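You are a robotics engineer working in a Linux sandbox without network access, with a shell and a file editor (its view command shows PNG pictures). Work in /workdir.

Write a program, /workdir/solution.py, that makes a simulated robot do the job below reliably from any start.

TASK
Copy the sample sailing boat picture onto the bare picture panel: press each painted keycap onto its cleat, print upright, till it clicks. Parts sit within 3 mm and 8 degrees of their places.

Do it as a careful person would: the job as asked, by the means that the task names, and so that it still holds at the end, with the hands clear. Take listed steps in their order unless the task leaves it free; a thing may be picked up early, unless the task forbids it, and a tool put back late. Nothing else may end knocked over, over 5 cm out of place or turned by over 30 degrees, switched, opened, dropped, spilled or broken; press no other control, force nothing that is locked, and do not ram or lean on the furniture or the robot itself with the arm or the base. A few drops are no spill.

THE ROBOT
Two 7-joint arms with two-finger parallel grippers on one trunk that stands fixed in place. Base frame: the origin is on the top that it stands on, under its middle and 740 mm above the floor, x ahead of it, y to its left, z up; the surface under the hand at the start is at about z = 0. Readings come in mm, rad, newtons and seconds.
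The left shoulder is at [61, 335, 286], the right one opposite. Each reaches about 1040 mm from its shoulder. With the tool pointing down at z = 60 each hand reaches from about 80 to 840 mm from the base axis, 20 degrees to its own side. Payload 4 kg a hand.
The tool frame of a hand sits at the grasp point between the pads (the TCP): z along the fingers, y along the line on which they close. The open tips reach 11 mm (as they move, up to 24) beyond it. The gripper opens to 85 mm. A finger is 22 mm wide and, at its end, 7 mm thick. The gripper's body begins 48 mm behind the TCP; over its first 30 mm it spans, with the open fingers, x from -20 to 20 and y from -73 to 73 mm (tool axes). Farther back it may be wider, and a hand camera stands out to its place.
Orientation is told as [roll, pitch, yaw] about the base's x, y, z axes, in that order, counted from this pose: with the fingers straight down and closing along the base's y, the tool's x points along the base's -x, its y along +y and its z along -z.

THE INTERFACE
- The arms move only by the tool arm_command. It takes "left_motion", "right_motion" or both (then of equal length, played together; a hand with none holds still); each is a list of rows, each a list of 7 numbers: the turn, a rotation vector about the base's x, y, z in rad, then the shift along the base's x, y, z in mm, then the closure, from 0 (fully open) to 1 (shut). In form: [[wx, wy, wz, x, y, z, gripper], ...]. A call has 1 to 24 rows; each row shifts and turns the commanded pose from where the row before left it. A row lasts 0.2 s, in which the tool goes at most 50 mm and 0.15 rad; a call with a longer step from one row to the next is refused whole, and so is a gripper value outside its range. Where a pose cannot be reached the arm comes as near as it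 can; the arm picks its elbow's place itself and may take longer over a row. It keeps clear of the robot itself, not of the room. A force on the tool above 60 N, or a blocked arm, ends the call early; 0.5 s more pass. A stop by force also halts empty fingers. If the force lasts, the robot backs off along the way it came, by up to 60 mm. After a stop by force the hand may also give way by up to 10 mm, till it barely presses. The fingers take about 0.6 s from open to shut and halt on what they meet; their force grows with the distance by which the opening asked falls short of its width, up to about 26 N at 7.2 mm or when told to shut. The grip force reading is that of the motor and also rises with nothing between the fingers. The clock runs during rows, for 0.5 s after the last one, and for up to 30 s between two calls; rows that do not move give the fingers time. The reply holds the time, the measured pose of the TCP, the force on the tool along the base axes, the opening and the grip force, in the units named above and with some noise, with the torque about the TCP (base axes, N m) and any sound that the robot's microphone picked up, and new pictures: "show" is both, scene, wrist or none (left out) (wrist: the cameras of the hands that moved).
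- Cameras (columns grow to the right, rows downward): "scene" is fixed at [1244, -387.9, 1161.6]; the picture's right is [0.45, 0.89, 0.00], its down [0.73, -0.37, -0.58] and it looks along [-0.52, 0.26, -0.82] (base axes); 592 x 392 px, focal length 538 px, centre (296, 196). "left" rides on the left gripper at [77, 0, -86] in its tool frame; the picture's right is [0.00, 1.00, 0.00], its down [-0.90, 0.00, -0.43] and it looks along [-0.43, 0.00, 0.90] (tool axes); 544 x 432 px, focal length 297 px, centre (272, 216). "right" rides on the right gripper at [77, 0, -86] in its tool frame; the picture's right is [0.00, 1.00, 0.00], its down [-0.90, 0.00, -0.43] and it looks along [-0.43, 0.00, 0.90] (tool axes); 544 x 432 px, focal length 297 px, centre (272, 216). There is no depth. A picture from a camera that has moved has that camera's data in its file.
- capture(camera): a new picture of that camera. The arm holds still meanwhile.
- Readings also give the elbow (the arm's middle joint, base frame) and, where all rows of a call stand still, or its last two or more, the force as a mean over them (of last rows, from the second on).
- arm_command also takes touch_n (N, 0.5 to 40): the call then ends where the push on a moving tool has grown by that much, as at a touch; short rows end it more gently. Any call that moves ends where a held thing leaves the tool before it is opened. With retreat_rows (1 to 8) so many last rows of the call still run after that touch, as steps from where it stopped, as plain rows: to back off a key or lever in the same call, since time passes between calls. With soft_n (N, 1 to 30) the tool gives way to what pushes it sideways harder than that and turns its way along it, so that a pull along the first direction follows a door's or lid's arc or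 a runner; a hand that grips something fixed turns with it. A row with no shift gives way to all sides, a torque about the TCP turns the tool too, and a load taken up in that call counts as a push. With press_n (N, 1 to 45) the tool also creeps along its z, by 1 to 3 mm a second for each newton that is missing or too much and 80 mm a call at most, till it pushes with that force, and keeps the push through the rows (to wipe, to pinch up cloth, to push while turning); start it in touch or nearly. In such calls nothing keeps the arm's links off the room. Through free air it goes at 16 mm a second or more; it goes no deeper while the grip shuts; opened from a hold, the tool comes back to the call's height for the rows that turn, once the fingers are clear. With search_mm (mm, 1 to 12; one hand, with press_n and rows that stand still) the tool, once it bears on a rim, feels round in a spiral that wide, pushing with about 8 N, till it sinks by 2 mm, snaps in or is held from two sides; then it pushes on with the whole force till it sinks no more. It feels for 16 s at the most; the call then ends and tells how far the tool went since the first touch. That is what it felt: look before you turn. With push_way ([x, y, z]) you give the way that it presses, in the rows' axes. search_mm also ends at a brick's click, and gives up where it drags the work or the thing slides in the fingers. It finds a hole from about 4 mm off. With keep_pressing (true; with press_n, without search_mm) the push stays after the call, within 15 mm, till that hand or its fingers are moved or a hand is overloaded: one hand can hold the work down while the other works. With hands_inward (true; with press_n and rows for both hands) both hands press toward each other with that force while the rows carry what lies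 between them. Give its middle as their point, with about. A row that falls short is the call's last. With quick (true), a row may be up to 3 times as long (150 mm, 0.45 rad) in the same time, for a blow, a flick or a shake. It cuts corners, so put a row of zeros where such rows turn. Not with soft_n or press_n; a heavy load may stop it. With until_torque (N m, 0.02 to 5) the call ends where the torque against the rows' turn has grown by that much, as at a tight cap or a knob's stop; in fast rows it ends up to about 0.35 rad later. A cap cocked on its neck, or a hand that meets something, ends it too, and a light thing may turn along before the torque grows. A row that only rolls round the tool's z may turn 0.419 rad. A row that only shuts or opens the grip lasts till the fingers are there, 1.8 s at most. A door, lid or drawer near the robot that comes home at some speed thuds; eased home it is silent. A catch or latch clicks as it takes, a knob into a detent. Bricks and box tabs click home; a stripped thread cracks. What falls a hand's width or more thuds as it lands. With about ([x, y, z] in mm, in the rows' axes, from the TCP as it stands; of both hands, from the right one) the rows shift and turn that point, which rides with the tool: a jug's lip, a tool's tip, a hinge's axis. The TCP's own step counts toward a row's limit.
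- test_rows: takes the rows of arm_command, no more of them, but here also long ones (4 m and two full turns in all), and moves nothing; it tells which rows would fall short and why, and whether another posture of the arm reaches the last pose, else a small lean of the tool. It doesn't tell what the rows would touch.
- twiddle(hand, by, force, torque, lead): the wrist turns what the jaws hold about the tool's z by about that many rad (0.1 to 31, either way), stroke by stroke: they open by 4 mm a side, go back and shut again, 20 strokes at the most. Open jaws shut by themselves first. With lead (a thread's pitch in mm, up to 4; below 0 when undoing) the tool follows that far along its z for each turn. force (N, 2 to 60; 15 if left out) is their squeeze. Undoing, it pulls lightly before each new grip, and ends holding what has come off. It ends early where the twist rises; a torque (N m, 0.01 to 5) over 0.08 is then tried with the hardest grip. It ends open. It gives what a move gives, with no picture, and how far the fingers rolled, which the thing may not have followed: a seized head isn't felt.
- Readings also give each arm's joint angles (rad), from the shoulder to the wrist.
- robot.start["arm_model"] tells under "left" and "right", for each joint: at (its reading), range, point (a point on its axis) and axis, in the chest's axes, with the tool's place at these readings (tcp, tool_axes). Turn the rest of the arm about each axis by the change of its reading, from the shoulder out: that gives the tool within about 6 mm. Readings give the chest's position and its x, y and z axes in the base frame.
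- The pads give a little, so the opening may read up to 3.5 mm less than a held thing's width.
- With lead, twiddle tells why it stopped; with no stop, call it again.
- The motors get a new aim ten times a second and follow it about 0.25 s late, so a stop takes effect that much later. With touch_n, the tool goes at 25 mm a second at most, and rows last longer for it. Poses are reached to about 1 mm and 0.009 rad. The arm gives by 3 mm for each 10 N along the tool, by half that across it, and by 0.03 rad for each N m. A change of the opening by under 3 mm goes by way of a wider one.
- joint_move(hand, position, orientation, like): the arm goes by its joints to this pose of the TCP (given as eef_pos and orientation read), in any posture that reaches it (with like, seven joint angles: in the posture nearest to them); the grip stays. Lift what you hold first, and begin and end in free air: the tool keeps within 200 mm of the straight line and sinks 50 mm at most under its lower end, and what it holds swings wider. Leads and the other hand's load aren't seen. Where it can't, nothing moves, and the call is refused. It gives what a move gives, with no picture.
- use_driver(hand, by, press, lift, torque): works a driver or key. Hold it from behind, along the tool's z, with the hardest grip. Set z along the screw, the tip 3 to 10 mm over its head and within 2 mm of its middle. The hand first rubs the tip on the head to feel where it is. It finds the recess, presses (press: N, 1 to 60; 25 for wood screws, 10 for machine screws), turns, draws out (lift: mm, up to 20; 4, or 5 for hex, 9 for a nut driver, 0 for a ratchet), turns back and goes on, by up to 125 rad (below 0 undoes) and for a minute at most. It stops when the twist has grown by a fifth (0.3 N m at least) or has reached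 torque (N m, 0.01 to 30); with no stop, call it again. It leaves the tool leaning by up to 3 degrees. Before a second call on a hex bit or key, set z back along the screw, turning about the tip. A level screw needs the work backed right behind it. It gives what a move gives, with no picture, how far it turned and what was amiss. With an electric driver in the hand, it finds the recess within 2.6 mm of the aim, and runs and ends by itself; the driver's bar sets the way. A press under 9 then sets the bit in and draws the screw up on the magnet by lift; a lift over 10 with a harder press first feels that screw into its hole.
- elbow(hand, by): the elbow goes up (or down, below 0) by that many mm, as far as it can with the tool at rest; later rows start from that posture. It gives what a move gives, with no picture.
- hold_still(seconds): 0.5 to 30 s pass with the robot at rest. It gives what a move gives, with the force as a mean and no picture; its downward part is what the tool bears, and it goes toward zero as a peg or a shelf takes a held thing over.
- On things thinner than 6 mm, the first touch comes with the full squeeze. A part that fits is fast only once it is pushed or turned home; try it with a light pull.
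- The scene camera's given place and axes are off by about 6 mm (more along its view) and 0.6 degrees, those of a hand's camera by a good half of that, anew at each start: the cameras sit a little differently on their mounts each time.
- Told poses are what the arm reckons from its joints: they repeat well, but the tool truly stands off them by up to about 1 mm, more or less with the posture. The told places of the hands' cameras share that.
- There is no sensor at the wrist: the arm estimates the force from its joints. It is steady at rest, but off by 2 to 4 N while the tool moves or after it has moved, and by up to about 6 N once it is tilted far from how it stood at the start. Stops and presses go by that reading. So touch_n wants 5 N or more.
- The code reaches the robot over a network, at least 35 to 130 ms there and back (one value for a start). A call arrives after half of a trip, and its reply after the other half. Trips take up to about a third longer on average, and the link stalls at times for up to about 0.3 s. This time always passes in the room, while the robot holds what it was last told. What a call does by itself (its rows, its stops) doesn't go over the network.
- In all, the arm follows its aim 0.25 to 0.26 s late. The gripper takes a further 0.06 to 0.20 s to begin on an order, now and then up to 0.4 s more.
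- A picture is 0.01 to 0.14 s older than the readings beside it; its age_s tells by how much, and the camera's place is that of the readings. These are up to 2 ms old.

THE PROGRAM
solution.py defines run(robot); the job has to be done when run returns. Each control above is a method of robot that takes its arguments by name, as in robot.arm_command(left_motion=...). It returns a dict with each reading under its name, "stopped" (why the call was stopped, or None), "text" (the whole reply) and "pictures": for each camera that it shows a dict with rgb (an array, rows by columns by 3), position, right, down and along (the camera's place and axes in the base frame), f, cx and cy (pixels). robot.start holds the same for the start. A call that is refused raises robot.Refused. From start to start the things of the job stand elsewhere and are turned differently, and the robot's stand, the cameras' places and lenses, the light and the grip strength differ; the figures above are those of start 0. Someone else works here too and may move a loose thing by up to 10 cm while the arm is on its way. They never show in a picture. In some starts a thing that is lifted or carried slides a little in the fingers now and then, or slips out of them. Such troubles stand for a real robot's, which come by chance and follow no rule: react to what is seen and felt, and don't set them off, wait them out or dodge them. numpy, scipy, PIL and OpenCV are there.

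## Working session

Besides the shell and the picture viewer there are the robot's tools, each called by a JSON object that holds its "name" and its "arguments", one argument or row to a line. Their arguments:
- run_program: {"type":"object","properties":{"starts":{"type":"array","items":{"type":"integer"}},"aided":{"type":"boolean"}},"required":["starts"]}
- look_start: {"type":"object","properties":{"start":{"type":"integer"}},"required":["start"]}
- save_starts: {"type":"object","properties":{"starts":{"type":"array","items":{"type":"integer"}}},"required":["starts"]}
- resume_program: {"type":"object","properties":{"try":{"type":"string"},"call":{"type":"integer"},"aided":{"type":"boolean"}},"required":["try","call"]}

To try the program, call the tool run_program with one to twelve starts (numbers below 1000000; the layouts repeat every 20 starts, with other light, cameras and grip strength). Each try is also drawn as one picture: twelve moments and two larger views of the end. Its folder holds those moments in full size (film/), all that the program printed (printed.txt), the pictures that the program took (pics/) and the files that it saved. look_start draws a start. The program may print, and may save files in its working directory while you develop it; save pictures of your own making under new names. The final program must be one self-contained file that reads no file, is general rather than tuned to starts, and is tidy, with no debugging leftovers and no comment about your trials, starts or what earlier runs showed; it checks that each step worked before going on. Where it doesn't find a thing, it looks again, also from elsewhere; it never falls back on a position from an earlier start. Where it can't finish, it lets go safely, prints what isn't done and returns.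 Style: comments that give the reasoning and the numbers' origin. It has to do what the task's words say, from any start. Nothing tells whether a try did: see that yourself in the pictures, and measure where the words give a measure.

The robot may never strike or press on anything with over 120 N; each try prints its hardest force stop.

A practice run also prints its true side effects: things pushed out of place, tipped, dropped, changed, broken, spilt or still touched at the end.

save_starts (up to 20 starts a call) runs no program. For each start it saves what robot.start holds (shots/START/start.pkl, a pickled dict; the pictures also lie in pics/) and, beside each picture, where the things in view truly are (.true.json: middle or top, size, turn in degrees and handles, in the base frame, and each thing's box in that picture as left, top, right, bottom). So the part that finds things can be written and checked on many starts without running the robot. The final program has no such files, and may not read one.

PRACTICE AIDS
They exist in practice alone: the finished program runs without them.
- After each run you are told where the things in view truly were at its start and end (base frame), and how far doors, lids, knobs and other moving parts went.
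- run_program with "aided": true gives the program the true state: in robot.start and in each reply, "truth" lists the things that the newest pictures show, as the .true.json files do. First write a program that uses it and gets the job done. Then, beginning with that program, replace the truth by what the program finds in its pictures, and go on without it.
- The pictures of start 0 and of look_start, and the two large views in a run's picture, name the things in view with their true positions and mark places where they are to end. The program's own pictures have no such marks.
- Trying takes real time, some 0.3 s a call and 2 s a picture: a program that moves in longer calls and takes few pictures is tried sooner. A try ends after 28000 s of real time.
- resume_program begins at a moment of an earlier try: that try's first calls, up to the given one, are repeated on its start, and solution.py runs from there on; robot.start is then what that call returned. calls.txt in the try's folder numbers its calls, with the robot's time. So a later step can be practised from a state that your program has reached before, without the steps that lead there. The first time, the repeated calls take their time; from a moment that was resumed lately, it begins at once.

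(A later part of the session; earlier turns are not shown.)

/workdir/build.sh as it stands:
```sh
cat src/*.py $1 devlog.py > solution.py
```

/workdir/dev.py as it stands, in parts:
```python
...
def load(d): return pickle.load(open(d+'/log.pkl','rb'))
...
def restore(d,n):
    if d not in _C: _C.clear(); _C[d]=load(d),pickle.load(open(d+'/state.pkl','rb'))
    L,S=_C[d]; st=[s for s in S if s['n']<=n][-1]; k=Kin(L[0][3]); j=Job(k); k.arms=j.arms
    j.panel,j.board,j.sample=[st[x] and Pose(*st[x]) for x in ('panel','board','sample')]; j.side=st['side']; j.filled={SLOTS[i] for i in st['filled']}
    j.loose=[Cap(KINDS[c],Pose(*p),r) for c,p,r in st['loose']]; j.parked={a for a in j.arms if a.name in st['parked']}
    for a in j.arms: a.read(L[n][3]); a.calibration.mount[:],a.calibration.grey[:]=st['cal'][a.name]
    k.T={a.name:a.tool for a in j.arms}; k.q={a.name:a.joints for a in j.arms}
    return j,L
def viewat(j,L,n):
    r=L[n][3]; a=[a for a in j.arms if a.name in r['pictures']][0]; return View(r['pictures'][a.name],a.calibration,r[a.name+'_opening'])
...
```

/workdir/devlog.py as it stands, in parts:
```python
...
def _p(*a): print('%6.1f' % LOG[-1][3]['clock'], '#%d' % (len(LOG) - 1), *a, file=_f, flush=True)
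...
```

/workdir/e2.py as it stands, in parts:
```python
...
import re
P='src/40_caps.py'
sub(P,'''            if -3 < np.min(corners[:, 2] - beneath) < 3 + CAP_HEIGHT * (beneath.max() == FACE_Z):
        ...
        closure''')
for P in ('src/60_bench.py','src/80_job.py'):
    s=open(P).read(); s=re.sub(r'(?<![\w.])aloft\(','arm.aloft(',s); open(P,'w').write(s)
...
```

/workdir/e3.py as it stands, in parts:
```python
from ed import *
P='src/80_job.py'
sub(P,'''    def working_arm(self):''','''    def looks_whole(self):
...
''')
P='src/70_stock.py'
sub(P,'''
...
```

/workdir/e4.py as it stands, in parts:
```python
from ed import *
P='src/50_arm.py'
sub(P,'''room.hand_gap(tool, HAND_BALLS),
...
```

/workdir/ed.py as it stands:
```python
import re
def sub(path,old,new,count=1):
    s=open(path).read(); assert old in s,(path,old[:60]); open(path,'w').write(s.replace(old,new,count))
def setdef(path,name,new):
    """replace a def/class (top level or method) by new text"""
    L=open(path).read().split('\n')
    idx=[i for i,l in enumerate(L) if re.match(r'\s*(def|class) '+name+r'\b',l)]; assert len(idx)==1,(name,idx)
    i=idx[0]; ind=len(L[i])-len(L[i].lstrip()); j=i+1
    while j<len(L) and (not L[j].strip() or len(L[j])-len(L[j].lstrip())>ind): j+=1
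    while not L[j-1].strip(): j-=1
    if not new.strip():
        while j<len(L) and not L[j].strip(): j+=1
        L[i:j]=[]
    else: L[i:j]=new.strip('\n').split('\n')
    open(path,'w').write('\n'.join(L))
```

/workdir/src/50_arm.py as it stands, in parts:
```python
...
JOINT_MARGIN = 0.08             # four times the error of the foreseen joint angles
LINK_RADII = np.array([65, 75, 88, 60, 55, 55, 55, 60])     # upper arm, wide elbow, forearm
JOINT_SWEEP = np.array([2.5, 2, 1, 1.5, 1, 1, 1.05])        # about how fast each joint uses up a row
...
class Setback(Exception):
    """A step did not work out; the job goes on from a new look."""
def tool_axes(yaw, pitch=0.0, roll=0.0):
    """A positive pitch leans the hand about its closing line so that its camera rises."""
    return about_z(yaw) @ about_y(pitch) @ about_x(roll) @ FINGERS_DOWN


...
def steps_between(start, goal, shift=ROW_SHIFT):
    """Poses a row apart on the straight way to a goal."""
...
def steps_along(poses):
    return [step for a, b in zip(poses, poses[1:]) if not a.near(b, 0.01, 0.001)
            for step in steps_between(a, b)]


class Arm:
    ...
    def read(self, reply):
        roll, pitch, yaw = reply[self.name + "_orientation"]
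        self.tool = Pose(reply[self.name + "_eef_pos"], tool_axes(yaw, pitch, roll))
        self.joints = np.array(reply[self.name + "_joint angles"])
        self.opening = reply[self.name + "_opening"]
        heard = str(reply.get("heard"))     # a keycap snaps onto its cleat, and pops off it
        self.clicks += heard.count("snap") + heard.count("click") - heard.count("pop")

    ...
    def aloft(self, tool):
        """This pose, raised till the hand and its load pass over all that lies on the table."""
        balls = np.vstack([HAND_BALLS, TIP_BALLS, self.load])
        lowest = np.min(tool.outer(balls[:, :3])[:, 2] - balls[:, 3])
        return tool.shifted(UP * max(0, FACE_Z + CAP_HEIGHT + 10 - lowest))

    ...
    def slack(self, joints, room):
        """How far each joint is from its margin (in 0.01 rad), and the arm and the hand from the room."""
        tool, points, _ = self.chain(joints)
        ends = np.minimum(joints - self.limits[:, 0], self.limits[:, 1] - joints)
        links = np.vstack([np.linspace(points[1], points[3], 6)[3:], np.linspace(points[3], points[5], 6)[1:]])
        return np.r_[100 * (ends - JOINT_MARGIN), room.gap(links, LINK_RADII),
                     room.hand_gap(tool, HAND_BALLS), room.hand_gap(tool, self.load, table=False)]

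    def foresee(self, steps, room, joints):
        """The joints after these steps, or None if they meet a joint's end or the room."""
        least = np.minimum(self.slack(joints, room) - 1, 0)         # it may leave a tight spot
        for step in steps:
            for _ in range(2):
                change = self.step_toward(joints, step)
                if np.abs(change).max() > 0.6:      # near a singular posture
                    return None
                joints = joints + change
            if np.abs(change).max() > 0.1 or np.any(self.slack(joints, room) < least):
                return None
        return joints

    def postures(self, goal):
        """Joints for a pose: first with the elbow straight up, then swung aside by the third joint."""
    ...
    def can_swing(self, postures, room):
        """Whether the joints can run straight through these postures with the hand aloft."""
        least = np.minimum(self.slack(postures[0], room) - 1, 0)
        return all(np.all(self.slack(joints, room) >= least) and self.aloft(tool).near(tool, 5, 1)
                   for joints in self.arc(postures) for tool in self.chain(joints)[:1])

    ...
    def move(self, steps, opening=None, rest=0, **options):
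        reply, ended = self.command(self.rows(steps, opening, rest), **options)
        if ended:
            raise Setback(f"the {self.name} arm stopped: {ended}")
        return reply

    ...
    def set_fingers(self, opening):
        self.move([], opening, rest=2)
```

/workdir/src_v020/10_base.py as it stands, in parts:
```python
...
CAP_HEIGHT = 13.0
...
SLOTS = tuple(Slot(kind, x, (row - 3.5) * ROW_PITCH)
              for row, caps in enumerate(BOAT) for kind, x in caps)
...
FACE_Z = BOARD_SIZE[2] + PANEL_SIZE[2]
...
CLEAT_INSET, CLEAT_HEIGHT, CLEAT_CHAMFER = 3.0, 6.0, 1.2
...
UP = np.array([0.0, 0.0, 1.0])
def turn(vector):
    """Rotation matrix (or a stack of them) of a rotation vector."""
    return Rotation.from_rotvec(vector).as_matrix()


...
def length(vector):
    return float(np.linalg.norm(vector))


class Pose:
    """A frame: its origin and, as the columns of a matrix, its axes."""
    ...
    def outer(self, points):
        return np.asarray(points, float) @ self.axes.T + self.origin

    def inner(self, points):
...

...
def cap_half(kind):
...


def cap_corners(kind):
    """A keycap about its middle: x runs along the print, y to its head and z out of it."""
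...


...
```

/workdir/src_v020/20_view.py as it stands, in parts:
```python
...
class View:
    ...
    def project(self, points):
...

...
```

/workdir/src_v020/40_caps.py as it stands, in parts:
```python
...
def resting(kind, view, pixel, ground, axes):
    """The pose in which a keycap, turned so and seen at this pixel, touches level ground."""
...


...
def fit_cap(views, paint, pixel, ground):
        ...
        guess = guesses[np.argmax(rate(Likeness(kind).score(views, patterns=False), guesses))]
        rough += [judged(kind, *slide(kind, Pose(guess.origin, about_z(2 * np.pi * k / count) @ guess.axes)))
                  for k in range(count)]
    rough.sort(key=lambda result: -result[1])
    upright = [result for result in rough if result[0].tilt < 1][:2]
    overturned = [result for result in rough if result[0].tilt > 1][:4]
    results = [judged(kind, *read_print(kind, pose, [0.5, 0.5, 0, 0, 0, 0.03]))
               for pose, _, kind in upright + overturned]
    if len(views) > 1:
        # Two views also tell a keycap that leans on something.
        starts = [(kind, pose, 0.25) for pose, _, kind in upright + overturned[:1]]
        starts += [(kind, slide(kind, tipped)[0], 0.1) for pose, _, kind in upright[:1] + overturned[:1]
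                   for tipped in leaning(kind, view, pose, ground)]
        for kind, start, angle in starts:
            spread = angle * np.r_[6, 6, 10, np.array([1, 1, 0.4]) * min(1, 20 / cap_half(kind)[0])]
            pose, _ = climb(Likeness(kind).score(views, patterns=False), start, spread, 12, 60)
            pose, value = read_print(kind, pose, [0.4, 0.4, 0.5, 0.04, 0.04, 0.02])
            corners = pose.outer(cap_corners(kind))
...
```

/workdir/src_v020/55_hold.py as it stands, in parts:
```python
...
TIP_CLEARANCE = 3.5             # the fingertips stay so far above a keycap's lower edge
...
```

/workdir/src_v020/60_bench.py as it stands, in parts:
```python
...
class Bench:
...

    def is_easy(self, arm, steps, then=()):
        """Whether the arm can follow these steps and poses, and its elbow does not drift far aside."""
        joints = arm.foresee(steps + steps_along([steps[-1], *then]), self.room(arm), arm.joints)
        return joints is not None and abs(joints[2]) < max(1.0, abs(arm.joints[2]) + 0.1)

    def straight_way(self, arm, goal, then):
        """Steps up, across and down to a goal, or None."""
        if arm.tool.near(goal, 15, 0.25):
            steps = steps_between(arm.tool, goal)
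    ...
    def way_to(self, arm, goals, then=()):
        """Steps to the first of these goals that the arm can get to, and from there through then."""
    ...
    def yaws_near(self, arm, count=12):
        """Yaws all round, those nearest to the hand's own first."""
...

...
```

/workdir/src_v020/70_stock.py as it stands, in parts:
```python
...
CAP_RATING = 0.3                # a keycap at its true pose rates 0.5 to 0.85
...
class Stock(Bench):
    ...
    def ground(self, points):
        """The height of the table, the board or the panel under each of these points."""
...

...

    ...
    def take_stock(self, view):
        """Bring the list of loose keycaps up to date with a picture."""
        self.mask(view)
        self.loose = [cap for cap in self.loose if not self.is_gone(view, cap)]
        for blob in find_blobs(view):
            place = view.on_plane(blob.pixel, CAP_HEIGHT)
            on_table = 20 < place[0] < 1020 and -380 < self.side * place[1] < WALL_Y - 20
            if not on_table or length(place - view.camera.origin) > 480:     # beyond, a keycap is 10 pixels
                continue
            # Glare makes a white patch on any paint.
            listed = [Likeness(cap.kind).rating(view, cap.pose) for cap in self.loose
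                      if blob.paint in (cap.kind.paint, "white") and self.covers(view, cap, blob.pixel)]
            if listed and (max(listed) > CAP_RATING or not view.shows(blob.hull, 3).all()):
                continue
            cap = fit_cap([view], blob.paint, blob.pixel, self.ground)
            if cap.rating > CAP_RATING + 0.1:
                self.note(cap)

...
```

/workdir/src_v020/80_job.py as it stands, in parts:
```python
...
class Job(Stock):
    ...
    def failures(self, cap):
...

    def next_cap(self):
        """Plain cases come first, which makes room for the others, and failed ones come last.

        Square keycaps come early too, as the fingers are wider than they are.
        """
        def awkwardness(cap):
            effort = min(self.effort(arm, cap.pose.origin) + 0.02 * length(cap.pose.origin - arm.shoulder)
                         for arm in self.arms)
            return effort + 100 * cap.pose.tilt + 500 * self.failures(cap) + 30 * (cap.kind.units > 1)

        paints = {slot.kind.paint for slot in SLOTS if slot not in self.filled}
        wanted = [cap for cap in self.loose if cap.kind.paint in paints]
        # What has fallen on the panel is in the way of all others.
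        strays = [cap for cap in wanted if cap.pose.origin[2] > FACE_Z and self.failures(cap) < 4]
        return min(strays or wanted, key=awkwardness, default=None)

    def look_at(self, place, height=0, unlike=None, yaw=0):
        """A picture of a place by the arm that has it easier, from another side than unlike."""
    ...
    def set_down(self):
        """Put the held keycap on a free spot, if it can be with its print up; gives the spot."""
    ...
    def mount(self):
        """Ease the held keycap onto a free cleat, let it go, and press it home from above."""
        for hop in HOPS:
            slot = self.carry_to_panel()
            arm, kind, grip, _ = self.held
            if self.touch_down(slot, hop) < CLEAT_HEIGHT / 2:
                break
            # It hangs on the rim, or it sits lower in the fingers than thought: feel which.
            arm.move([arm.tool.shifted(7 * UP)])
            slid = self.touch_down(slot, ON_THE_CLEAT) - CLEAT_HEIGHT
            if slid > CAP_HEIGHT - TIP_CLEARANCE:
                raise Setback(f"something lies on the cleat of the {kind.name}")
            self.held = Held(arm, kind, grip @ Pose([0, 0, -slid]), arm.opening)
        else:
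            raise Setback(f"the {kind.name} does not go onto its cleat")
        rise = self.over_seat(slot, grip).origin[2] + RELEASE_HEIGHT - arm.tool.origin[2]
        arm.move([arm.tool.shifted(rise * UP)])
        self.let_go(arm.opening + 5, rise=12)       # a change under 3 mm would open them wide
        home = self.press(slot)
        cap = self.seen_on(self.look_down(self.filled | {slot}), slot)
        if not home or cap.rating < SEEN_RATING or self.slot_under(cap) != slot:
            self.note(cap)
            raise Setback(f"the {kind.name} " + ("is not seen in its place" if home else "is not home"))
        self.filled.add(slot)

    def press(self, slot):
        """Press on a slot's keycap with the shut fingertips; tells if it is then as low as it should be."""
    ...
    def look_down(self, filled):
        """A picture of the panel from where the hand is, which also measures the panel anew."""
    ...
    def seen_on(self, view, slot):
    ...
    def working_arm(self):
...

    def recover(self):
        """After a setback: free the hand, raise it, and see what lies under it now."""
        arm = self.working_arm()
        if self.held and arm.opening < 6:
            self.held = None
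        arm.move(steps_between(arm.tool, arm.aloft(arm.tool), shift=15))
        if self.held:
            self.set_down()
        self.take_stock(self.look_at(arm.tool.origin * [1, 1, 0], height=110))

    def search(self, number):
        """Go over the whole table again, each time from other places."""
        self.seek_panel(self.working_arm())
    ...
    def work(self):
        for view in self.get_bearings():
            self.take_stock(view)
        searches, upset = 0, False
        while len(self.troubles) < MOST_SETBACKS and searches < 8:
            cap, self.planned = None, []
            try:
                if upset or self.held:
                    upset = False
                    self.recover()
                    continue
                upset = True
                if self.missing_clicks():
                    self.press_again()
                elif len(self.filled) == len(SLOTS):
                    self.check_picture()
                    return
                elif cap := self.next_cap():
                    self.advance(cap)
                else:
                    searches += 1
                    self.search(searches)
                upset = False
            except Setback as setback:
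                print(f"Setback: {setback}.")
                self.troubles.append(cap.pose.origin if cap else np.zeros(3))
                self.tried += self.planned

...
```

```bash
cd /workdir && cat > e5.py <<'EOF'
from ed import *
P='src/50_arm.py'
sub(P,"least = np.minimum(self.slack(joints, room) - 1, 0)         # it may leave a tight spot","least = np.minimum(self.slack(joints, room) - LEEWAY, 0)")
sub(P,"least = np.minimum(self.slack(postures[0], room) - 1, 0)","least = np.minimum(self.slack(postures[0], room) - LEEWAY, 0)")
sub(P,"LINK_RADII =","LEEWAY = 4.0                    # slack that a move may use up to leave a tight spot, and ends with\nLINK_RADII =")
P='src/60_bench.py'
setdef(P,'is_easy','''
    def is_easy(self, arm, steps, then=()):
        """Whether the arm can follow these steps and poses, and ends neither cramped nor twisted."""
        room = self.room(arm)
        joints = arm.foresee(steps + steps_along([steps[-1], *then]), room, arm.joints)
        return (joints is not None and abs(joints[2]) < max(1.0, abs(arm.joints[2]) + 0.1)
                and arm.slack(joints, room).min() > LEEWAY)
''')
P='src/40_caps.py'
sub(P,'''    if len(views) > 1:
        # Two views also tell a keycap that leans on something.''','''    if len(views) > 1 or FACE_Z in levels:
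        # It takes two views to tell how a keycap leans, but among the cleats it is likely to.''')
P='src/70_stock.py'
sub(P,'''            if cap.rating > CAP_RATING + 0.1:''','''            if cap.rating > CAP_RATING + 0.1 * (cap.pose.origin[2] < FACE_Z):''')
P='src/80_job.py'
setdef(P,'next_cap','''
    def next_cap(self, patience):
        """The keycap to deal with next, among those that have failed no more than patience times.

        Plain cases come first, which makes room for the others, and failed ones come last.
        Square keycaps come early too, as the fingers are wider than they are.
        """
        def awkwardness(cap):
            place = cap.pose.origin
            effort = min(self.effort(arm, place) + 0.02 * length(place - arm.shoulder) for arm in self.arms)
            return effort + 100 * cap.pose.tilt + 500 * self.failures(cap) + 30 * (cap.kind.units > 1)

        paints = {slot.kind.paint for slot in SLOTS if slot not in self.filled}
        wanted = [cap for cap in self.loose if cap.kind.paint in paints and self.failures(cap) <= patience]
        # What has fallen on the panel is in the way of all others.
        strays = [cap for cap in wanted if cap.pose.origin[2] > FACE_Z]
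        return min(strays or wanted, key=awkwardness, default=None)
''')
sub(P,"self.next_cap():","self.next_cap(patience=2 + searches):")
sub(P,'''            if slid > CAP_HEIGHT - TIP_CLEARANCE:
''','''            if slid > 5:        # more than that would have shown in the opening
''')
sub(P,'''        cap = self.seen_on(self.look_down(self.filled | {slot}), slot)
''','''        view = self.look_down(self.filled | {slot})
        cap = self.seen_on(view, slot)
''')
sub(P,'''else "is not home"))
        self.filled.add(slot)
''','''else "is not home"))
        self.filled.add(slot)
        self.take_stock(view)
''')
setdef(P,'recover','''
    def recover(self):
        """After a setback: raise the hand, free it, and see what lies where that happened."""
        arm = self.working_arm()
        place = arm.tool.origin * [1, 1, 0]
        if self.held and arm.opening < 6:
            self.held = None
        arm.move(steps_between(arm.tool, arm.aloft(arm.tool), shift=15))
        if self.held:
            self.take_stock(self.look_at(self.set_down()))
        self.take_stock(self.look_at(place, height=110))
''')
EOF
python e5.py; python lint.py; cat > t27.py <<'EOF'
# false strays on the panel in look_down / recover / sweep pictures
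exec(open('dev.py').read())
import warnings
for d in sorted(glob.glob(sys.argv[1])):
    L=load(d); N=[i for i,l in enumerate(L) if l[0] in('look_down','recover') and l[3].get('pictures')][:24]; out=[]; t0=time.time(); del L
    for n in N:
        j,L=restore(d,n); v=viewat(j,L,n); old=list(j.loose); _fc=fit_cap; seen=[]
        def fit_cap(*a,f=_fc): c=f(*a); seen.append(c); return c
        j.take_stock(v); fit_cap=_fc
        for c in seen:
            if c.rating>0.2 and (c.pose.origin[2]>FACE_Z or (c.rating>.4 and all(length(c.pose.origin-o.pose.origin)>15 for o in old))): out.append('#%d %s %s r%.2f'%(n,c.kind.name,c.pose.origin.round(),c.rating))
    print(d[5:],'%.1fs'%((time.time()-t0)/len(N)),len(out),out[:6],flush=True)
EOF
(python t27.py 'runs/020_start2*' > a.txt 2>&1 &  python t27.py 'runs/020_start3[02367]' > b.txt 2>&1; wait); cat a.txt b.txt
```

```text
undefined []
attr undefined ['EDGE_STEPS', 'PRINT_WORTH', 'EDGE_WORTH']
once only ['__matmul__']
long lines 10 max 117
020_start22 0.6s 1 ['#108 green Tab [353. -10.  35.] r0.26']
020_start24 0.2s 0 []
020_start25 0.3s 0 []
020_start26 0.3s 0 []
020_start29 0.3s 0 []
020_start30 0.1s 0 []
020_start32 0.4s 1 ['#198 brown X [672. -78.  17.] r0.41']
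020_start33 0.2s 1 ['#309 brown Shift [ 532. -301.    8.] r0.41']
020_start36 0.3s 0 []
020_start37 0.8s 3 ['#107 white W [568.  10.  39.] r0.23', '#167 white Enter [499. 144.   8.] r0.45', '#389 white Enter [550. 144.   7.] r0.41']
```

```bash
cd /workdir && python t25.py 2>&1 | grep -v "^runs" | cut -c1-170; (python t18.py runs/019_start8 80 3 150 0.1 | tail -6) & python t18.py runs/019_start0 80 2 150 0.1 | tail -6; wait
cat > drop.py <<'EOF'


# practice only: let keycaps fall over the panel, to exercise the recovery
_carry = Job.carry_to_panel
_drops = [0, None]
def _dropping(self):
    arm = self.held.arm
    if _drops[1] is None: _drops[1] = np.random.default_rng(int(abs(arm.tool.origin).sum() * 10))
    rnd = _drops[1]
    if _drops[0] < 6 and rnd.random() < 0.3:
        _drops[0] += 1
        place = self.panel.outer([rnd.uniform(-125, 125), rnd.uniform(-145, 90), 0])
        place[2] = 94
        arm.move(self.way_to(arm, [Pose(place, tool_axes(y + rnd.uniform(-1, 1))) for y in self.yaws_near(arm)]))
        _p('DROP', self.held.kind.name, self.panel.inner(place))
        arm.set_fingers(30); arm.set_fingers(0)
        raise Setback("test drop")
    return _carry(self)
Job.carry_to_panel = _dropping
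EOF
sh build.sh drop.py
```

```text
25 [658.89 203.05  15.5 ] left [-22.31   0.     0.  ] False [ 0.42  0.99  0.5   1.04 -0.45  1.21 -2.53] [674.5 193.2  86.1]
32 [373.43 199.71  15.5 ] left [52.98  0.    0.  ] True [-0.11  0.55 -0.62  2.11  0.53  0.64  1.74] [388.7 208.8  86. ]
22 [273.98 135.28   6.5 ] right [10.85  0.    0.  ] True [ 0.68  0.96 -0.89  1.5   0.8   1.08  2.96] [272.9 153.1  76.5]
42 brown X [564.94  -4.37  37.5 ] 0.28
81 brown X [564.74  -4.75  37.5 ] 0.35
280 brown Shift [497.78 -62.51  37.5 ] 0.01
280 brown Shift [561.72   8.56  38.73] 0.23
92 ready no way for the right arm white W [200. 186.   0.] -81 100 right [182. 186.  78.] [ 1.2  0.8 -0.3  1.5  0.3  0.9 -1.5]
fails 1 of 150 swings 35 sim 19 s a cap cpu 0.4
fails 0 of 150 swings 52 sim 21 s a cap cpu 0.4
```

```bash
cd /workdir && cat > e6.py <<'EOF'
from ed import *
P='src/40_caps.py'
setdef(P,'leaning','''
def leaning(kind, view, pose, ground):
    """Poses that look like this one but have tipped off an edge nearby, less and more steeply."""
    angles = np.radians(np.arange(0, 360, 5))
    ring = np.c_[np.cos(angles), np.sin(angles), 0 * angles]
    heights = ground(pose.origin + (length(cap_half(kind)) + 3) * ring)
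    steps = [(np.ptp(heights), heights @ ring / length(heights @ ring))] if np.ptp(heights) else []
    if heights.max() == FACE_Z:         # a cleat or the frame may be on any side
        steps += [(CLEAT_HEIGHT, uphill) for uphill in ring[::18]]
    for (step, uphill), part in itertools.product(steps, (0.95, 0.6)):
        span = part * np.ptp(pose.outer(cap_corners(kind)) @ uphill)
        axes = turn(np.arcsin(min(step / span, 0.8)) * np.cross(uphill, UP)) @ pose.axes
        foot = FACE_Z if step == CLEAT_HEIGHT else heights.min()
        yield resting(kind, view, view.project(pose.origin), foot, axes)
''')
EOF
python e6.py; python t25.py 2>&1 | tail -4 | cut -c1-170; python - <<'EOF'
exec(open('dev.py').read())
L=load('runs/020_start39')
print([(t['centre'],t['tilt'],t['yaw']) for t in L[42][3]['truth'] if t['centre'][2]>30])
EOF
sh build.sh drop.py
```

```text
42 brown X [565.17  -5.32  37.95] 0.34
81 brown X [564.28  -6.93  39.51] 0.73
280 brown X [542.93 -57.82  38.81] 0.09
280 brown Shift [563.67   8.35  40.72] 0.58
[([564.0, -7.0, 42.0], 25, 164.0)]
```

{"name": "run_program", "arguments": {
  "starts": [34,38,45,51,59,42],
  "aided": true
}}

```text
start 34: the program ran to its end; ended at 2465 s after 736 calls; force stops 0; side effects: none; picture: runs/021_start34/film.png
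truly, at the start (base frame, mm): bare picture panel middle [480.0, -70.0, 23.0], turned -180.0 degrees; wide painted keycap middle [219.0, -158.0, 16.0], turned -124.0 degrees; wide painted keycap middle [661.0, 90.0, 16.0], turned 59.0 degrees; wide painted keycap middle [208.0, -50.0, 16.0], turned -38.0 degrees; long painted keycap middle [322.0, -161.0, 16.0], turned -66.0 degrees; long painted keycap middle [144.0, -54.0, 16.0], turned 105.0 degrees; painted space bar middle [740.0, -97.0, 16.0], turned 45.0 degrees; square painted keycap middle [176.0, -163.0, 16.0], turned 150.0 degrees; square painted keycap middle [322.0, 92.0, 16.0], turned -5.0 degrees; wide painted keycap middle [730.0, 165.0, 7.0], turned -124.0 degrees; wide painted keycap middle [165.0, 9.0, 16.0], turned -38.0 degrees; wide painted keycap middle [653.0, 205.0, 7.0], turned 120.0 degrees; square painted keycap middle [424.0, 180.0, 7.0], turned -139.0 degrees; wide painted keycap middle [475.0, 102.0, 16.0], turned -91.0 degrees; square painted keycap middle [785.0, 16.0, 16.0], turned -48.0 degrees; wide painted keycap middle [833.0, -69.0, 16.0], turned -163.0 degrees
truly, at the end (base frame, mm): bare picture panel middle [481.0, -70.0, 23.0], turned -180.0 degrees; wide painted keycap middle [481.0, 32.0, 38.0], turned -180.0 degrees; wide painted keycap middle [424.0, 32.0, 38.0], turned -179.0 degrees; wide painted keycap middle [538.0, 32.0, 38.0], turned 180.0 degrees; long painted keycap middle [507.0, 3.0, 38.0], turned -180.0 degrees; long painted keycap middle [454.0, 3.0, 38.0], turned 180.0 degrees; painted space bar middle [481.0, -26.0, 38.0], turned -180.0 degrees; square painted keycap middle [411.0, -26.0, 38.0], turned -180.0 degrees; square painted keycap middle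 [551.0, -26.0, 38.0], turned -180.0 degrees; wide painted keycap middle [456.0, -113.0, 38.0], turned 180.0 degrees; wide painted keycap middle [456.0, -55.0, 38.0], turned 180.0 degrees; wide painted keycap middle [506.0, -55.0, 38.0], turned 180.0 degrees; square painted keycap middle [535.0, -55.0, 38.0], turned -180.0 degrees; wide painted keycap middle [456.0, -84.0, 38.0], turned -179.0 degrees; square painted keycap middle [466.0, -142.0, 38.0], turned 180.0 degrees; wide painted keycap middle [484.0, -49.0, 50.0], turned -46.0 degrees
Setback: the white Enter is not where it was seen.
Setback: the brown X is not where it was seen.
Setback: the brown space bar is not where it was seen.
Setback: the brown space bar is not where it was seen.
Setback: no way to take the red R.
Setback: the white Enter is not where it was seen.
Setback: no way to take the white W.
Setback: the white Enter is not where it was seen.
Setback: no cleat is free for a red R.
Setback: the brown space bar is not where it was seen.
Setback: no way to take the blue Back.
Setback: the brown space bar is not where it was seen.
Setback: the white Enter is not where it was seen.
Setback: test drop.
Setback: the brown space bar is not where it was seen.
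Setback: no way to take the white Enter.
Setback: the blue Back is not where it was seen.
Setback: no cleat is free for a brown X.
Setback: the brown Shift is not where it was seen.
Setback: the brown X is not where it was seen.
Setback: the brown space bar is not where it was seen.
Setback: no way to take the white Enter.
Setback: the brown Shift is not where it was seen.
Setback: no way to take the white Enter.
Setback: no way to take the red Caps.
Setback: the brown space bar is not where it was seen.
Setback: test drop.
Setback: no cleat is free for a white Enter.
Setback: no cleat is free for a white Enter.
Setback: no arm gets a view of [ 527. -302.    6.].
Setback: no arm gets a view of [ 546. -340.    6.].
Setback: no cleat is free for a red R.
Setback: no cleat is free for a white Enter.
Setback: the red Caps is not where it was seen.
Setback: test drop.
Setback: no arm gets a view of [ 499. -317.    8.].
Setback: no arm gets a view of [ 570. -325.    8.].
Setback: the red R is not where it was seen.
Not done: red Caps
real 4532 s, in calls 3105 s

start 38: the program ran to its end; ended at 2242 s after 643 calls; force stops 0; side effects: none; picture: runs/021_start38/film.png
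truly, at the start (base frame, mm): bare picture panel middle [520.0, 70.0, 23.0], turned 0.0 degrees; wide painted keycap middle [728.0, -260.0, 7.0], turned 51.0 degrees; wide painted keycap middle [245.0, 172.0, 16.0], turned -176.0 degrees; wide painted keycap middle [576.0, -104.0, 16.0], turned -162.0 degrees; long painted keycap middle [623.0, -201.0, 7.0], turned -107.0 degrees; long painted keycap middle [858.0, -21.0, 16.0], turned 88.0 degrees; painted space bar middle [308.0, 110.0, 16.0], turned 6.0 degrees; square painted keycap middle [776.0, -27.0, 16.0], turned -161.0 degrees; square painted keycap middle [713.0, -185.0, 7.0], turned 170.0 degrees; wide painted keycap middle [190.0, -65.0, 16.0], turned -38.0 degrees; wide painted keycap middle [746.0, 93.0, 16.0], turned 56.0 degrees; wide painted keycap middle [345.0, 168.0, 16.0], turned -35.0 degrees; square painted keycap middle [475.0, -150.0, 7.0], turned 134.0 degrees; wide painted keycap middle [171.0, 2.0, 16.0], turned -170.0 degrees; square painted keycap middle [208.0, 107.0, 16.0], turned 162.0 degrees; wide painted keycap middle [260.0, -107.0, 16.0], turned 21.0 degrees
truly, at the end (base frame, mm): bare picture panel middle [522.0, 70.0, 23.0], turned 0.0 degrees; wide painted keycap middle [522.0, -31.0, 38.0], turned 0.0 degrees; wide painted keycap middle [465.0, -31.0, 38.0], turned 0.0 degrees; wide painted keycap middle [276.0, 96.0, 17.0], turned -107.0 degrees; long painted keycap middle [495.0, -2.0, 38.0], turned 1.0 degrees; long painted keycap middle [858.0, -21.0, 16.0], turned 88.0 degrees; painted space bar middle [522.0, 27.0, 38.0], turned 0.0 degrees; square painted keycap middle [592.0, 27.0, 38.0], turned 1.0 degrees; square painted keycap middle [452.0, 27.0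, 38.0], turned 0.0 degrees; wide painted keycap middle [585.0, 56.0, 38.0], turned 0.0 degrees; wide painted keycap middle [546.0, 114.0, 38.0], turned -1.0 degrees; wide painted keycap middle [497.0, 56.0, 38.0], turned -1.0 degrees; square painted keycap middle [506.0, 114.0, 38.0], turned 1.0 degrees; wide painted keycap middle [546.0, 56.0, 38.0], turned 0.0 degrees; square painted keycap middle [576.0, 85.0, 38.0], turned 0.0 degrees; wide painted keycap middle [497.0, 85.0, 38.0], turned -1.0 degrees
Setback: no way to take the red R.
Setback: the brown space bar is not where it was seen.
Setback: test drop.
Setback: the red R is not where it was seen.
Setback: no way to take the white W.
Setback: the brown space bar is not where it was seen.
Setback: test drop.
Setback: the red Caps is not where it was seen.
Setback: the left arm stopped: stopped in row 12 (left hand): the held thing left the tool; the commanded pose is now the measured one.
Setback: the red R is not where it was seen.
Setback: the brown space bar is not where it was seen.
Setback: no way to take the white Enter.
Setback: no way to take the white Enter.
Setback: the brown space bar is not where it was seen.
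Setback: the brown X is not where it was seen.
Setback: no arm gets a view of [495. 349.   6.].
Setback: no way to take the white Enter.
Setback: no arm gets a view of [402. 339.   6.].
Setback: the brown space bar is not where it was seen.
Setback: no way to take the white Enter.
Setback: no way to take the white Enter.
Setback: the brown space bar is not where it was seen.
Setback: the brown space bar is not where it was seen.
Setback: test drop.
Setback: no way to take the blue Back.
Setback: the brown space bar is not where it was seen.
Setback: test drop.
Setback: no way to take the white W.
Setback: the brown space bar is not where it was seen.
Setback: no way to take the blue Back.
Setback: the brown space bar is not where it was seen.
Setback: no way to take the white Enter.
Setback: no arm gets a view of [539. 283.   7.].
Setback: no arm gets a view of [583. 302.   6.].
Setback: the right arm stopped: stopped in row 7 (right hand): the held thing left the tool; the commanded pose is now the measured one.
Setback: the brown Shift is not where it was seen.
Setback: test drop.
Setback: no cleat is free for a white Enter.
Setback: the brown space bar is not where it was seen.
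Setback: the brown space bar is not where it was seen.
Not done: blue Back, brown Shift
real 4091 s, in calls 2617 s

start 45: the program ran to its end; ended at 2547 s after 789 calls; force stops 0; side effects: none; picture: runs/021_start45/film.png
truly, at the start (base frame, mm): bare picture panel middle [520.0, 70.0, 23.0], turned 0.0 degrees; wide painted keycap middle [800.0, 19.0, 16.0], turned -33.0 degrees; wide painted keycap middle [207.0, -194.0, 7.0], turned 135.0 degrees; wide painted keycap middle [768.0, -269.0, 7.0], turned 42.0 degrees; long painted keycap middle [464.0, -180.0, 7.0], turned -172.0 degrees; long painted keycap middle [683.0, -188.0, 7.0], turned -132.0 degrees; painted space bar middle [256.0, 148.0, 16.0], turned 138.0 degrees; square painted keycap middle [367.0, 16.0, 16.0], turned 92.0 degrees; square painted keycap middle [726.0, 30.0, 16.0], turned -127.0 degrees; wide painted keycap middle [425.0, -132.0, 7.0], turned 173.0 degrees; wide painted keycap middle [736.0, 123.0, 16.0], turned -168.0 degrees; wide painted keycap middle [280.0, 5.0, 16.0], turned 135.0 degrees; square painted keycap middle [804.0, 93.0, 16.0], turned 108.0 degrees; wide painted keycap middle [167.0, 38.0, 16.0], turned -47.0 degrees; square painted keycap middle [329.0, -1.0, 16.0], turned -26.0 degrees; wide painted keycap middle [589.0, -149.0, 7.0], turned -121.0 degrees
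truly, at the end (base frame, mm): bare picture panel middle [523.0, 70.0, 23.0], turned 0.0 degrees; wide painted keycap middle [524.0, -32.0, 38.0], turned 0.0 degrees; wide painted keycap middle [467.0, -32.0, 38.0], turned -1.0 degrees; wide painted keycap middle [203.0, -153.0, 8.0], turned -54.0 degrees; long painted keycap middle [497.0, -3.0, 38.0], turned 0.0 degrees; long painted keycap middle [550.0, -3.0, 38.0], turned 0.0 degrees; painted space bar middle [202.0, 122.0, 16.0], turned 91.0 degrees; square painted keycap middle [592.0, -52.0, 40.0], turned -50.0 degrees; square painted keycap middle [454.0, 26.0, 38.0], turned -179.0 degrees; wide painted keycap middle [587.0, 56.0, 38.0], turned 1.0 degrees; wide painted keycap middle [548.0, 113.0, 38.0], turned 1.0 degrees; wide painted keycap middle [499.0, 55.0, 38.0], turned 0.0 degrees; square painted keycap middle [508.0, 113.0, 38.0], turned 0.0 degrees; wide painted keycap middle [548.0, 55.0, 38.0], turned 0.0 degrees; square painted keycap middle [577.0, 85.0, 38.0], turned 0.0 degrees; wide painted keycap middle [499.0, 84.0, 38.0], turned 0.0 degrees
Setback: the red R is not where it was seen.
Setback: test drop.
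Setback: no way to take the red R.
Setback: the red R is not where it was seen.
Setback: no way to take the white Enter.
Setback: no arm gets a view of [463. 365.   7.].
Setback: no cleat is free for a white W.
Setback: no arm gets a view of [534. 285.   6.].
Setback: no way to take the blue Back.
Setback: the brown space bar is not where it was seen.
Setback: the brown space bar is not where it was seen.
Setback: no way to take the white Enter.
Setback: the brown space bar is not where it was seen.
Setback: no arm gets a view of [688. 324.   6.].
Setback: no cleat is free for a white W.
Setback: the brown space bar is not where it was seen.
Setback: the red Caps is not where it was seen.
Setback: the white Enter is not where it was seen.
Setback: no arm gets a view of [489. 342.   6.].
Setback: the brown X is not where it was seen.
Setback: the brown space bar is not where it was seen.
Setback: test drop.
Setback: the fingers missed the brown space bar.
Setback: the fingers missed the brown space bar.
Setback: the red Caps is not where it was seen.
Setback: the brown Shift is not where it was seen.
Setback: the brown space bar is not where it was seen.
Setback: the red Caps is not where it was seen.
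Setback: test drop.
Setback: the red Caps is not where it was seen.
Setback: the brown space bar is not where it was seen.
Setback: the brown X is not where it was seen.
Setback: the brown space bar is not where it was seen.
Setback: the brown space bar is not where it was seen.
Setback: no way to take the blue Back.
Setback: no arm gets a view of [495. 313.   8.].
Setback: no arm gets a view of [575. 322.   8.].
Setback: no arm gets a view of [703. 307.   8.].
Setback: test drop.
Setback: test drop.
Not done: blue Back, brown space bar, brown X
real 4502 s, in calls 3174 s

start 51: the program ran to its end; ended at 2111 s after 606 calls; force stops 0; side effects: none; picture: runs/021_start51/film.png
truly, at the start (base frame, mm): bare picture panel middle [519.0, 19.0, 23.0], turned -3.0 degrees; wide painted keycap middle [680.0, -197.0, 7.0], turned -126.0 degrees; wide painted keycap middle [307.0, -120.0, 12.0], turned 98.0 degrees; wide painted keycap middle [774.0, 101.0, 16.0], turned -44.0 degrees; long painted keycap middle [581.0, -177.0, 7.0], turned 113.0 degrees; long painted keycap middle [823.0, -161.0, 7.0], turned -136.0 degrees; painted space bar middle [348.0, -229.0, 7.0], turned -29.0 degrees; square painted keycap middle [680.0, 52.0, 16.0], turned -9.0 degrees; square painted keycap middle [626.0, -236.0, 7.0], turned 170.0 degrees; wide painted keycap middle [201.0, 29.0, 16.0], turned 100.0 degrees; wide painted keycap middle [703.0, 161.0, 16.0], turned -102.0 degrees; wide painted keycap middle [280.0, 178.0, 16.0], turned -97.0 degrees; square painted keycap middle [768.0, 157.0, 16.0], turned 158.0 degrees; wide painted keycap middle [352.0, 163.0, 16.0], turned -82.0 degrees; square painted keycap middle [362.0, 89.0, 16.0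], turned 145.0 degrees; wide painted keycap middle [273.0, 10.0, 16.0], turned 168.0 degrees
truly, at the end (base frame, mm): bare picture panel middle [520.0, 19.0, 23.0], turned -3.0 degrees; wide painted keycap middle [515.0, -82.0, 38.0], turned -3.0 degrees; wide painted keycap middle [458.0, -79.0, 38.0], turned -3.0 degrees; wide painted keycap middle [774.0, 101.0, 16.0], turned -43.0 degrees; long painted keycap middle [490.0, -52.0, 38.0], turned -3.0 degrees; long painted keycap middle [823.0, -161.0, 7.0], turned -136.0 degrees; painted space bar middle [518.0, -24.0, 38.0], turned 177.0 degrees; square painted keycap middle [588.0, -28.0, 38.0], turned -3.0 degrees; square painted keycap middle [448.0, -21.0, 38.0], turned -3.0 degrees; wide painted keycap middle [544.0, 3.0, 38.0], turned -3.0 degrees; wide painted keycap middle [546.0, 32.0, 38.0], turned -3.0 degrees; wide painted keycap middle [496.0, 35.0, 38.0], turned -4.0 degrees; square painted keycap middle [507.0, 63.0, 38.0], turned -3.0 degrees; wide painted keycap middle [583.0, 1.0, 38.0], turned -3.0 degrees; square painted keycap middle [575.0, 31.0, 38.0], turned -6.0 degrees; wide painted keycap middle [495.0, 6.0, 38.0], turned -3.0 degrees
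Setback: test drop.
Setback: no way to take the white W.
Setback: test drop.
Setback: test drop.
Setback: test drop.
Setback: the red Caps is not where it was seen.
Setback: the brown Shift is not where it was seen.
Setback: the brown X is not where it was seen.
Setback: the brown space bar is not where it was seen.
Setback: the brown space bar is not where it was seen.
Setback: the brown Shift is not where it was seen.
Setback: test drop.
Setback: the brown space bar is not where it was seen.
Setback: test drop.
Setback: the red R is not where it was seen.
Setback: the brown space bar is not where it was seen.
Setback: no way to take the blue Back.
Setback: the red Caps is not where it was seen.
Setback: the brown X is not where it was seen.
Setback: the brown space bar is not where it was seen.
Setback: the red Caps is not where it was seen.
Setback: no way to take the white Enter.
Setback: no way to take the white W.
Setback: no way to take the blue Back.
Setback: the brown space bar is not where it was seen.
Setback: no way to take the blue Back.
Setback: no way to take the white W.
Setback: the red Caps is not where it was seen.
Setback: no way to take the blue Back.
Setback: the brown space bar is not where it was seen.
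Setback: no way to take the white Enter.
Setback: the brown Shift is not where it was seen.
Setback: the white Enter is not where it was seen.
Setback: the red Caps is not where it was seen.
Setback: no arm gets a view of [568. 314.   6.].
Setback: no cleat is free for a red Caps.
Setback: no cleat is free for a white W.
Setback: the brown space bar is not where it was seen.
Setback: no way to take the white Enter.
Setback: no way to take the white Enter.
Not done: blue Back, brown Shift, white Enter
real 3835 s, in calls 2447 s

start 59: the program ran to its end; ended at 2507 s after 722 calls; force stops 0; side effects: none; picture: runs/021_start59/film.png
truly, at the start (base frame, mm): bare picture panel middle [530.0, -70.0, 23.0], turned 180.0 degrees; wide painted keycap middle [628.0, 138.0, 7.0], turned -139.0 degrees; wide painted keycap middle [762.0, -128.0, 16.0], turned 117.0 degrees; wide painted keycap middle [198.0, -118.0, 16.0], turned 9.0 degrees; long painted keycap middle [204.0, -2.0, 16.0], turned -86.0 degrees; long painted keycap middle [201.0, -163.0, 16.0], turned 170.0 degrees; painted space bar middle [874.0, -70.0, 16.0], turned 87.0 degrees; square painted keycap middle [278.0, 43.0, 16.0], turned -37.0 degrees; square painted keycap middle [233.0, 148.0, 7.0], turned 36.0 degrees; wide painted keycap middle [796.0, -36.0, 16.0], turned -91.0 degrees; wide painted keycap middle [289.0, -162.0, 16.0], turned 175.0 degrees; wide painted keycap middle [600.0, 196.0, 7.0], turned 119.0 degrees; square painted keycap middle [409.0, 209.0, 7.0], turned 70.0 degrees; wide painted keycap middle [621.0, 278.0, 7.0], turned -169.0 degrees; square painted keycap middle [877.0, 90.0, 16.0], turned -93.0 degrees; wide painted keycap middle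 [736.0, -174.0, 16.0], turned -8.0 degrees
truly, at the end (base frame, mm): bare picture panel middle [531.0, -70.0, 23.0], turned 180.0 degrees; wide painted keycap middle [588.0, 32.0, 38.0], turned -180.0 degrees; wide painted keycap middle [531.0, 32.0, 38.0], turned -180.0 degrees; wide painted keycap middle [474.0, 32.0, 38.0], turned 180.0 degrees; long painted keycap middle [558.0, 3.0, 38.0], turned -180.0 degrees; long painted keycap middle [504.0, 3.0, 38.0], turned 180.0 degrees; painted space bar middle [531.0, -26.0, 38.0], turned 180.0 degrees; square painted keycap middle [601.0, -26.0, 38.0], turned 178.0 degrees; square painted keycap middle [461.0, -26.0, 38.0], turned 180.0 degrees; wide painted keycap middle [506.0, -113.0, 38.0], turned 180.0 degrees; wide painted keycap middle [467.0, -55.0, 38.0], turned -180.0 degrees; wide painted keycap middle [556.0, -55.0, 38.0], turned 180.0 degrees; square painted keycap middle [585.0, -55.0, 38.0], turned 179.0 degrees; wide painted keycap middle [506.0, -84.0, 38.0], turned -180.0 degrees; square painted keycap middle [516.0, -142.0, 38.0], turned -179.0 degrees; wide painted keycap middle [304.0, -16.0, 17.0], turned -44.0 degrees
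Setback: the brown X is not where it was seen.
Setback: no way to take the white W.
Setback: the brown X is not where it was seen.
Setback: the brown space bar is not where it was seen.
Setback: no way to take the white W.
Setback: no way to take the red R.
Setback: test drop.
Setback: no cleat is free for a red R.
Setback: no way to take the white Enter.
Setback: the brown Shift is not where it was seen.
Setback: test drop.
Setback: the brown space bar is not where it was seen.
Setback: no arm gets a view of [ 498. -352.    6.].
Setback: no arm gets a view of [ 590. -307.    6.].
Setback: test drop.
Setback: test drop.
Setback: test drop.
Setback: the brown X is not where it was seen.
Setback: the brown space bar is not where it was seen.
Setback: the brown X is not where it was seen.
Setback: the brown space bar is not where it was seen.
Setback: test drop.
Setback: the red Caps is not where it was seen.
Setback: the brown Shift is not where it was seen.
Setback: no way to take the white Enter.
Setback: no way to take the white Enter.
Setback: the brown Shift is not where it was seen.
Setback: no way to take the blue Back.
Setback: the brown space bar is not where it was seen.
Setback: the brown space bar is not where it was seen.
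Setback: no way to take the blue Back.
Setback: no way to take the white Enter.
Setback: the brown space bar is not where it was seen.
Setback: the brown space bar is not where it was seen.
Setback: no cleat is free for a white Enter.
Setback: the red Caps is not where it was seen.
Setback: the brown space bar is not where it was seen.
Setback: the brown space bar is not where it was seen.
Setback: the red R is not where it was seen.
Setback: no way to take the red Caps.
Not done: red Caps
real 4614 s, in calls 3022 s

start 42: the program ran to its end; ended at 2497 s after 745 calls; force stops 0; side effects: none; picture: runs/021_start42/film.png
truly, at the start (base frame, mm): bare picture panel middle [480.0, -70.0, 23.0], turned -180.0 degrees; wide painted keycap middle [544.0, 212.0, 7.0], turned 110.0 degrees; wide painted keycap middle [652.0, 201.0, 7.0], turned -21.0 degrees; wide painted keycap middle [165.0, -186.0, 16.0], turned 21.0 degrees; long painted keycap middle [307.0, -149.0, 16.0], turned 139.0 degrees; long painted keycap middle [400.0, 210.0, 7.0], turned -44.0 degrees; painted space bar middle [757.0, -179.0, 16.0], turned -114.0 degrees; square painted keycap middle [197.0, 223.0, 7.0], turned 74.0 degrees; square painted keycap middle [242.0, 241.0, 7.0], turned -54.0 degrees; wide painted keycap middle [782.0, 81.0, 16.0], turned 140.0 degrees; wide painted keycap middle [162.0, -103.0, 16.0], turned -31.0 degrees; wide painted keycap middle [628.0, -153.0, 16.0], turned 75.0 degrees; square painted keycap middle [196.0, 141.0, 7.0], turned 16.0 degrees; wide painted keycap middle [824.0, -31.0, 16.0], turned -44.0 degrees; square painted keycap middle [698.0, -54.0, 16.0], turned 88.0 degrees; wide painted keycap middle [765.0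, 212.0, 7.0], turned -29.0 degrees
truly, at the end (base frame, mm): bare picture panel middle [481.0, -70.0, 23.0], turned -180.0 degrees; wide painted keycap middle [538.0, 32.0, 38.0], turned -180.0 degrees; wide painted keycap middle [424.0, 32.0, 38.0], turned 180.0 degrees; wide painted keycap middle [481.0, 32.0, 38.0], turned 180.0 degrees; long painted keycap middle [508.0, 3.0, 38.0], turned 179.0 degrees; long painted keycap middle [454.0, 3.0, 38.0], turned -180.0 degrees; painted space bar middle [481.0, -26.0, 38.0], turned 0.0 degrees; square painted keycap middle [551.0, -26.0, 38.0], turned 180.0 degrees; square painted keycap middle [411.0, -26.0, 38.0], turned -180.0 degrees; wide painted keycap middle [456.0, -84.0, 38.0], turned 180.0 degrees; wide painted keycap middle [456.0, -55.0, 38.0], turned 180.0 degrees; wide painted keycap middle [506.0, -84.0, 38.0], turned 180.0 degrees; square painted keycap middle [535.0, -55.0, 38.0], turned -180.0 degrees; wide painted keycap middle [456.0, -113.0, 38.0], turned 180.0 degrees; square painted keycap middle [466.0, -142.0, 38.0], turned -179.0 degrees; wide painted keycap middle [506.0, -55.0, 38.0], turned 180.0 degrees
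Setback: no way to take the red R.
Setback: the brown X is not where it was seen.
Setback: test drop.
Setback: test drop.
Setback: test drop.
Setback: test drop.
Setback: the brown Shift is not where it was seen.
Setback: no cleat is free for a white W.
Setback: the brown space bar is not where it was seen.
Setback: no arm gets a view of [ 463. -336.    6.].
Setback: the brown space bar is not where it was seen.
Setback: test drop.
Setback: test drop.
Setback: no cleat is free for a white W.
Setback: the brown space bar is not where it was seen.
Setback: no way to take the blue Back.
Setback: no way to take the blue Back.
Setback: the white Enter is not where it was seen.
Setback: the brown space bar is not where it was seen.
Setback: the brown space bar is not where it was seen.
Setback: the brown space bar is not where it was seen.
Setback: no way to take the white Enter.
Setback: the brown space bar is not where it was seen.
Setback: no cleat is free for a red Caps.
Setback: no way to take the white Enter.
Setback: the brown space bar is not where it was seen.
Setback: no way to take the red R.
Setback: the brown space bar is not where it was seen.
Setback: no way to take the white Enter.
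Setback: the brown space bar is not where it was seen.
Setback: the left arm stopped: stopped in row 11 (left hand): the held thing left the tool; the commanded pose is now the measured one.
Setback: the red Caps is not where it was seen.
Setback: the red R is not where it was seen.
Setback: no way to take the white Enter.
Setback: the white Enter is not where it was seen.
Setback: no cleat is free for a white W.
Setback: the white Enter is not where it was seen.
Setback: the white Enter is not where it was seen.
Done: all keycaps are clicked on.
real 4581 s, in calls 3098 s
```

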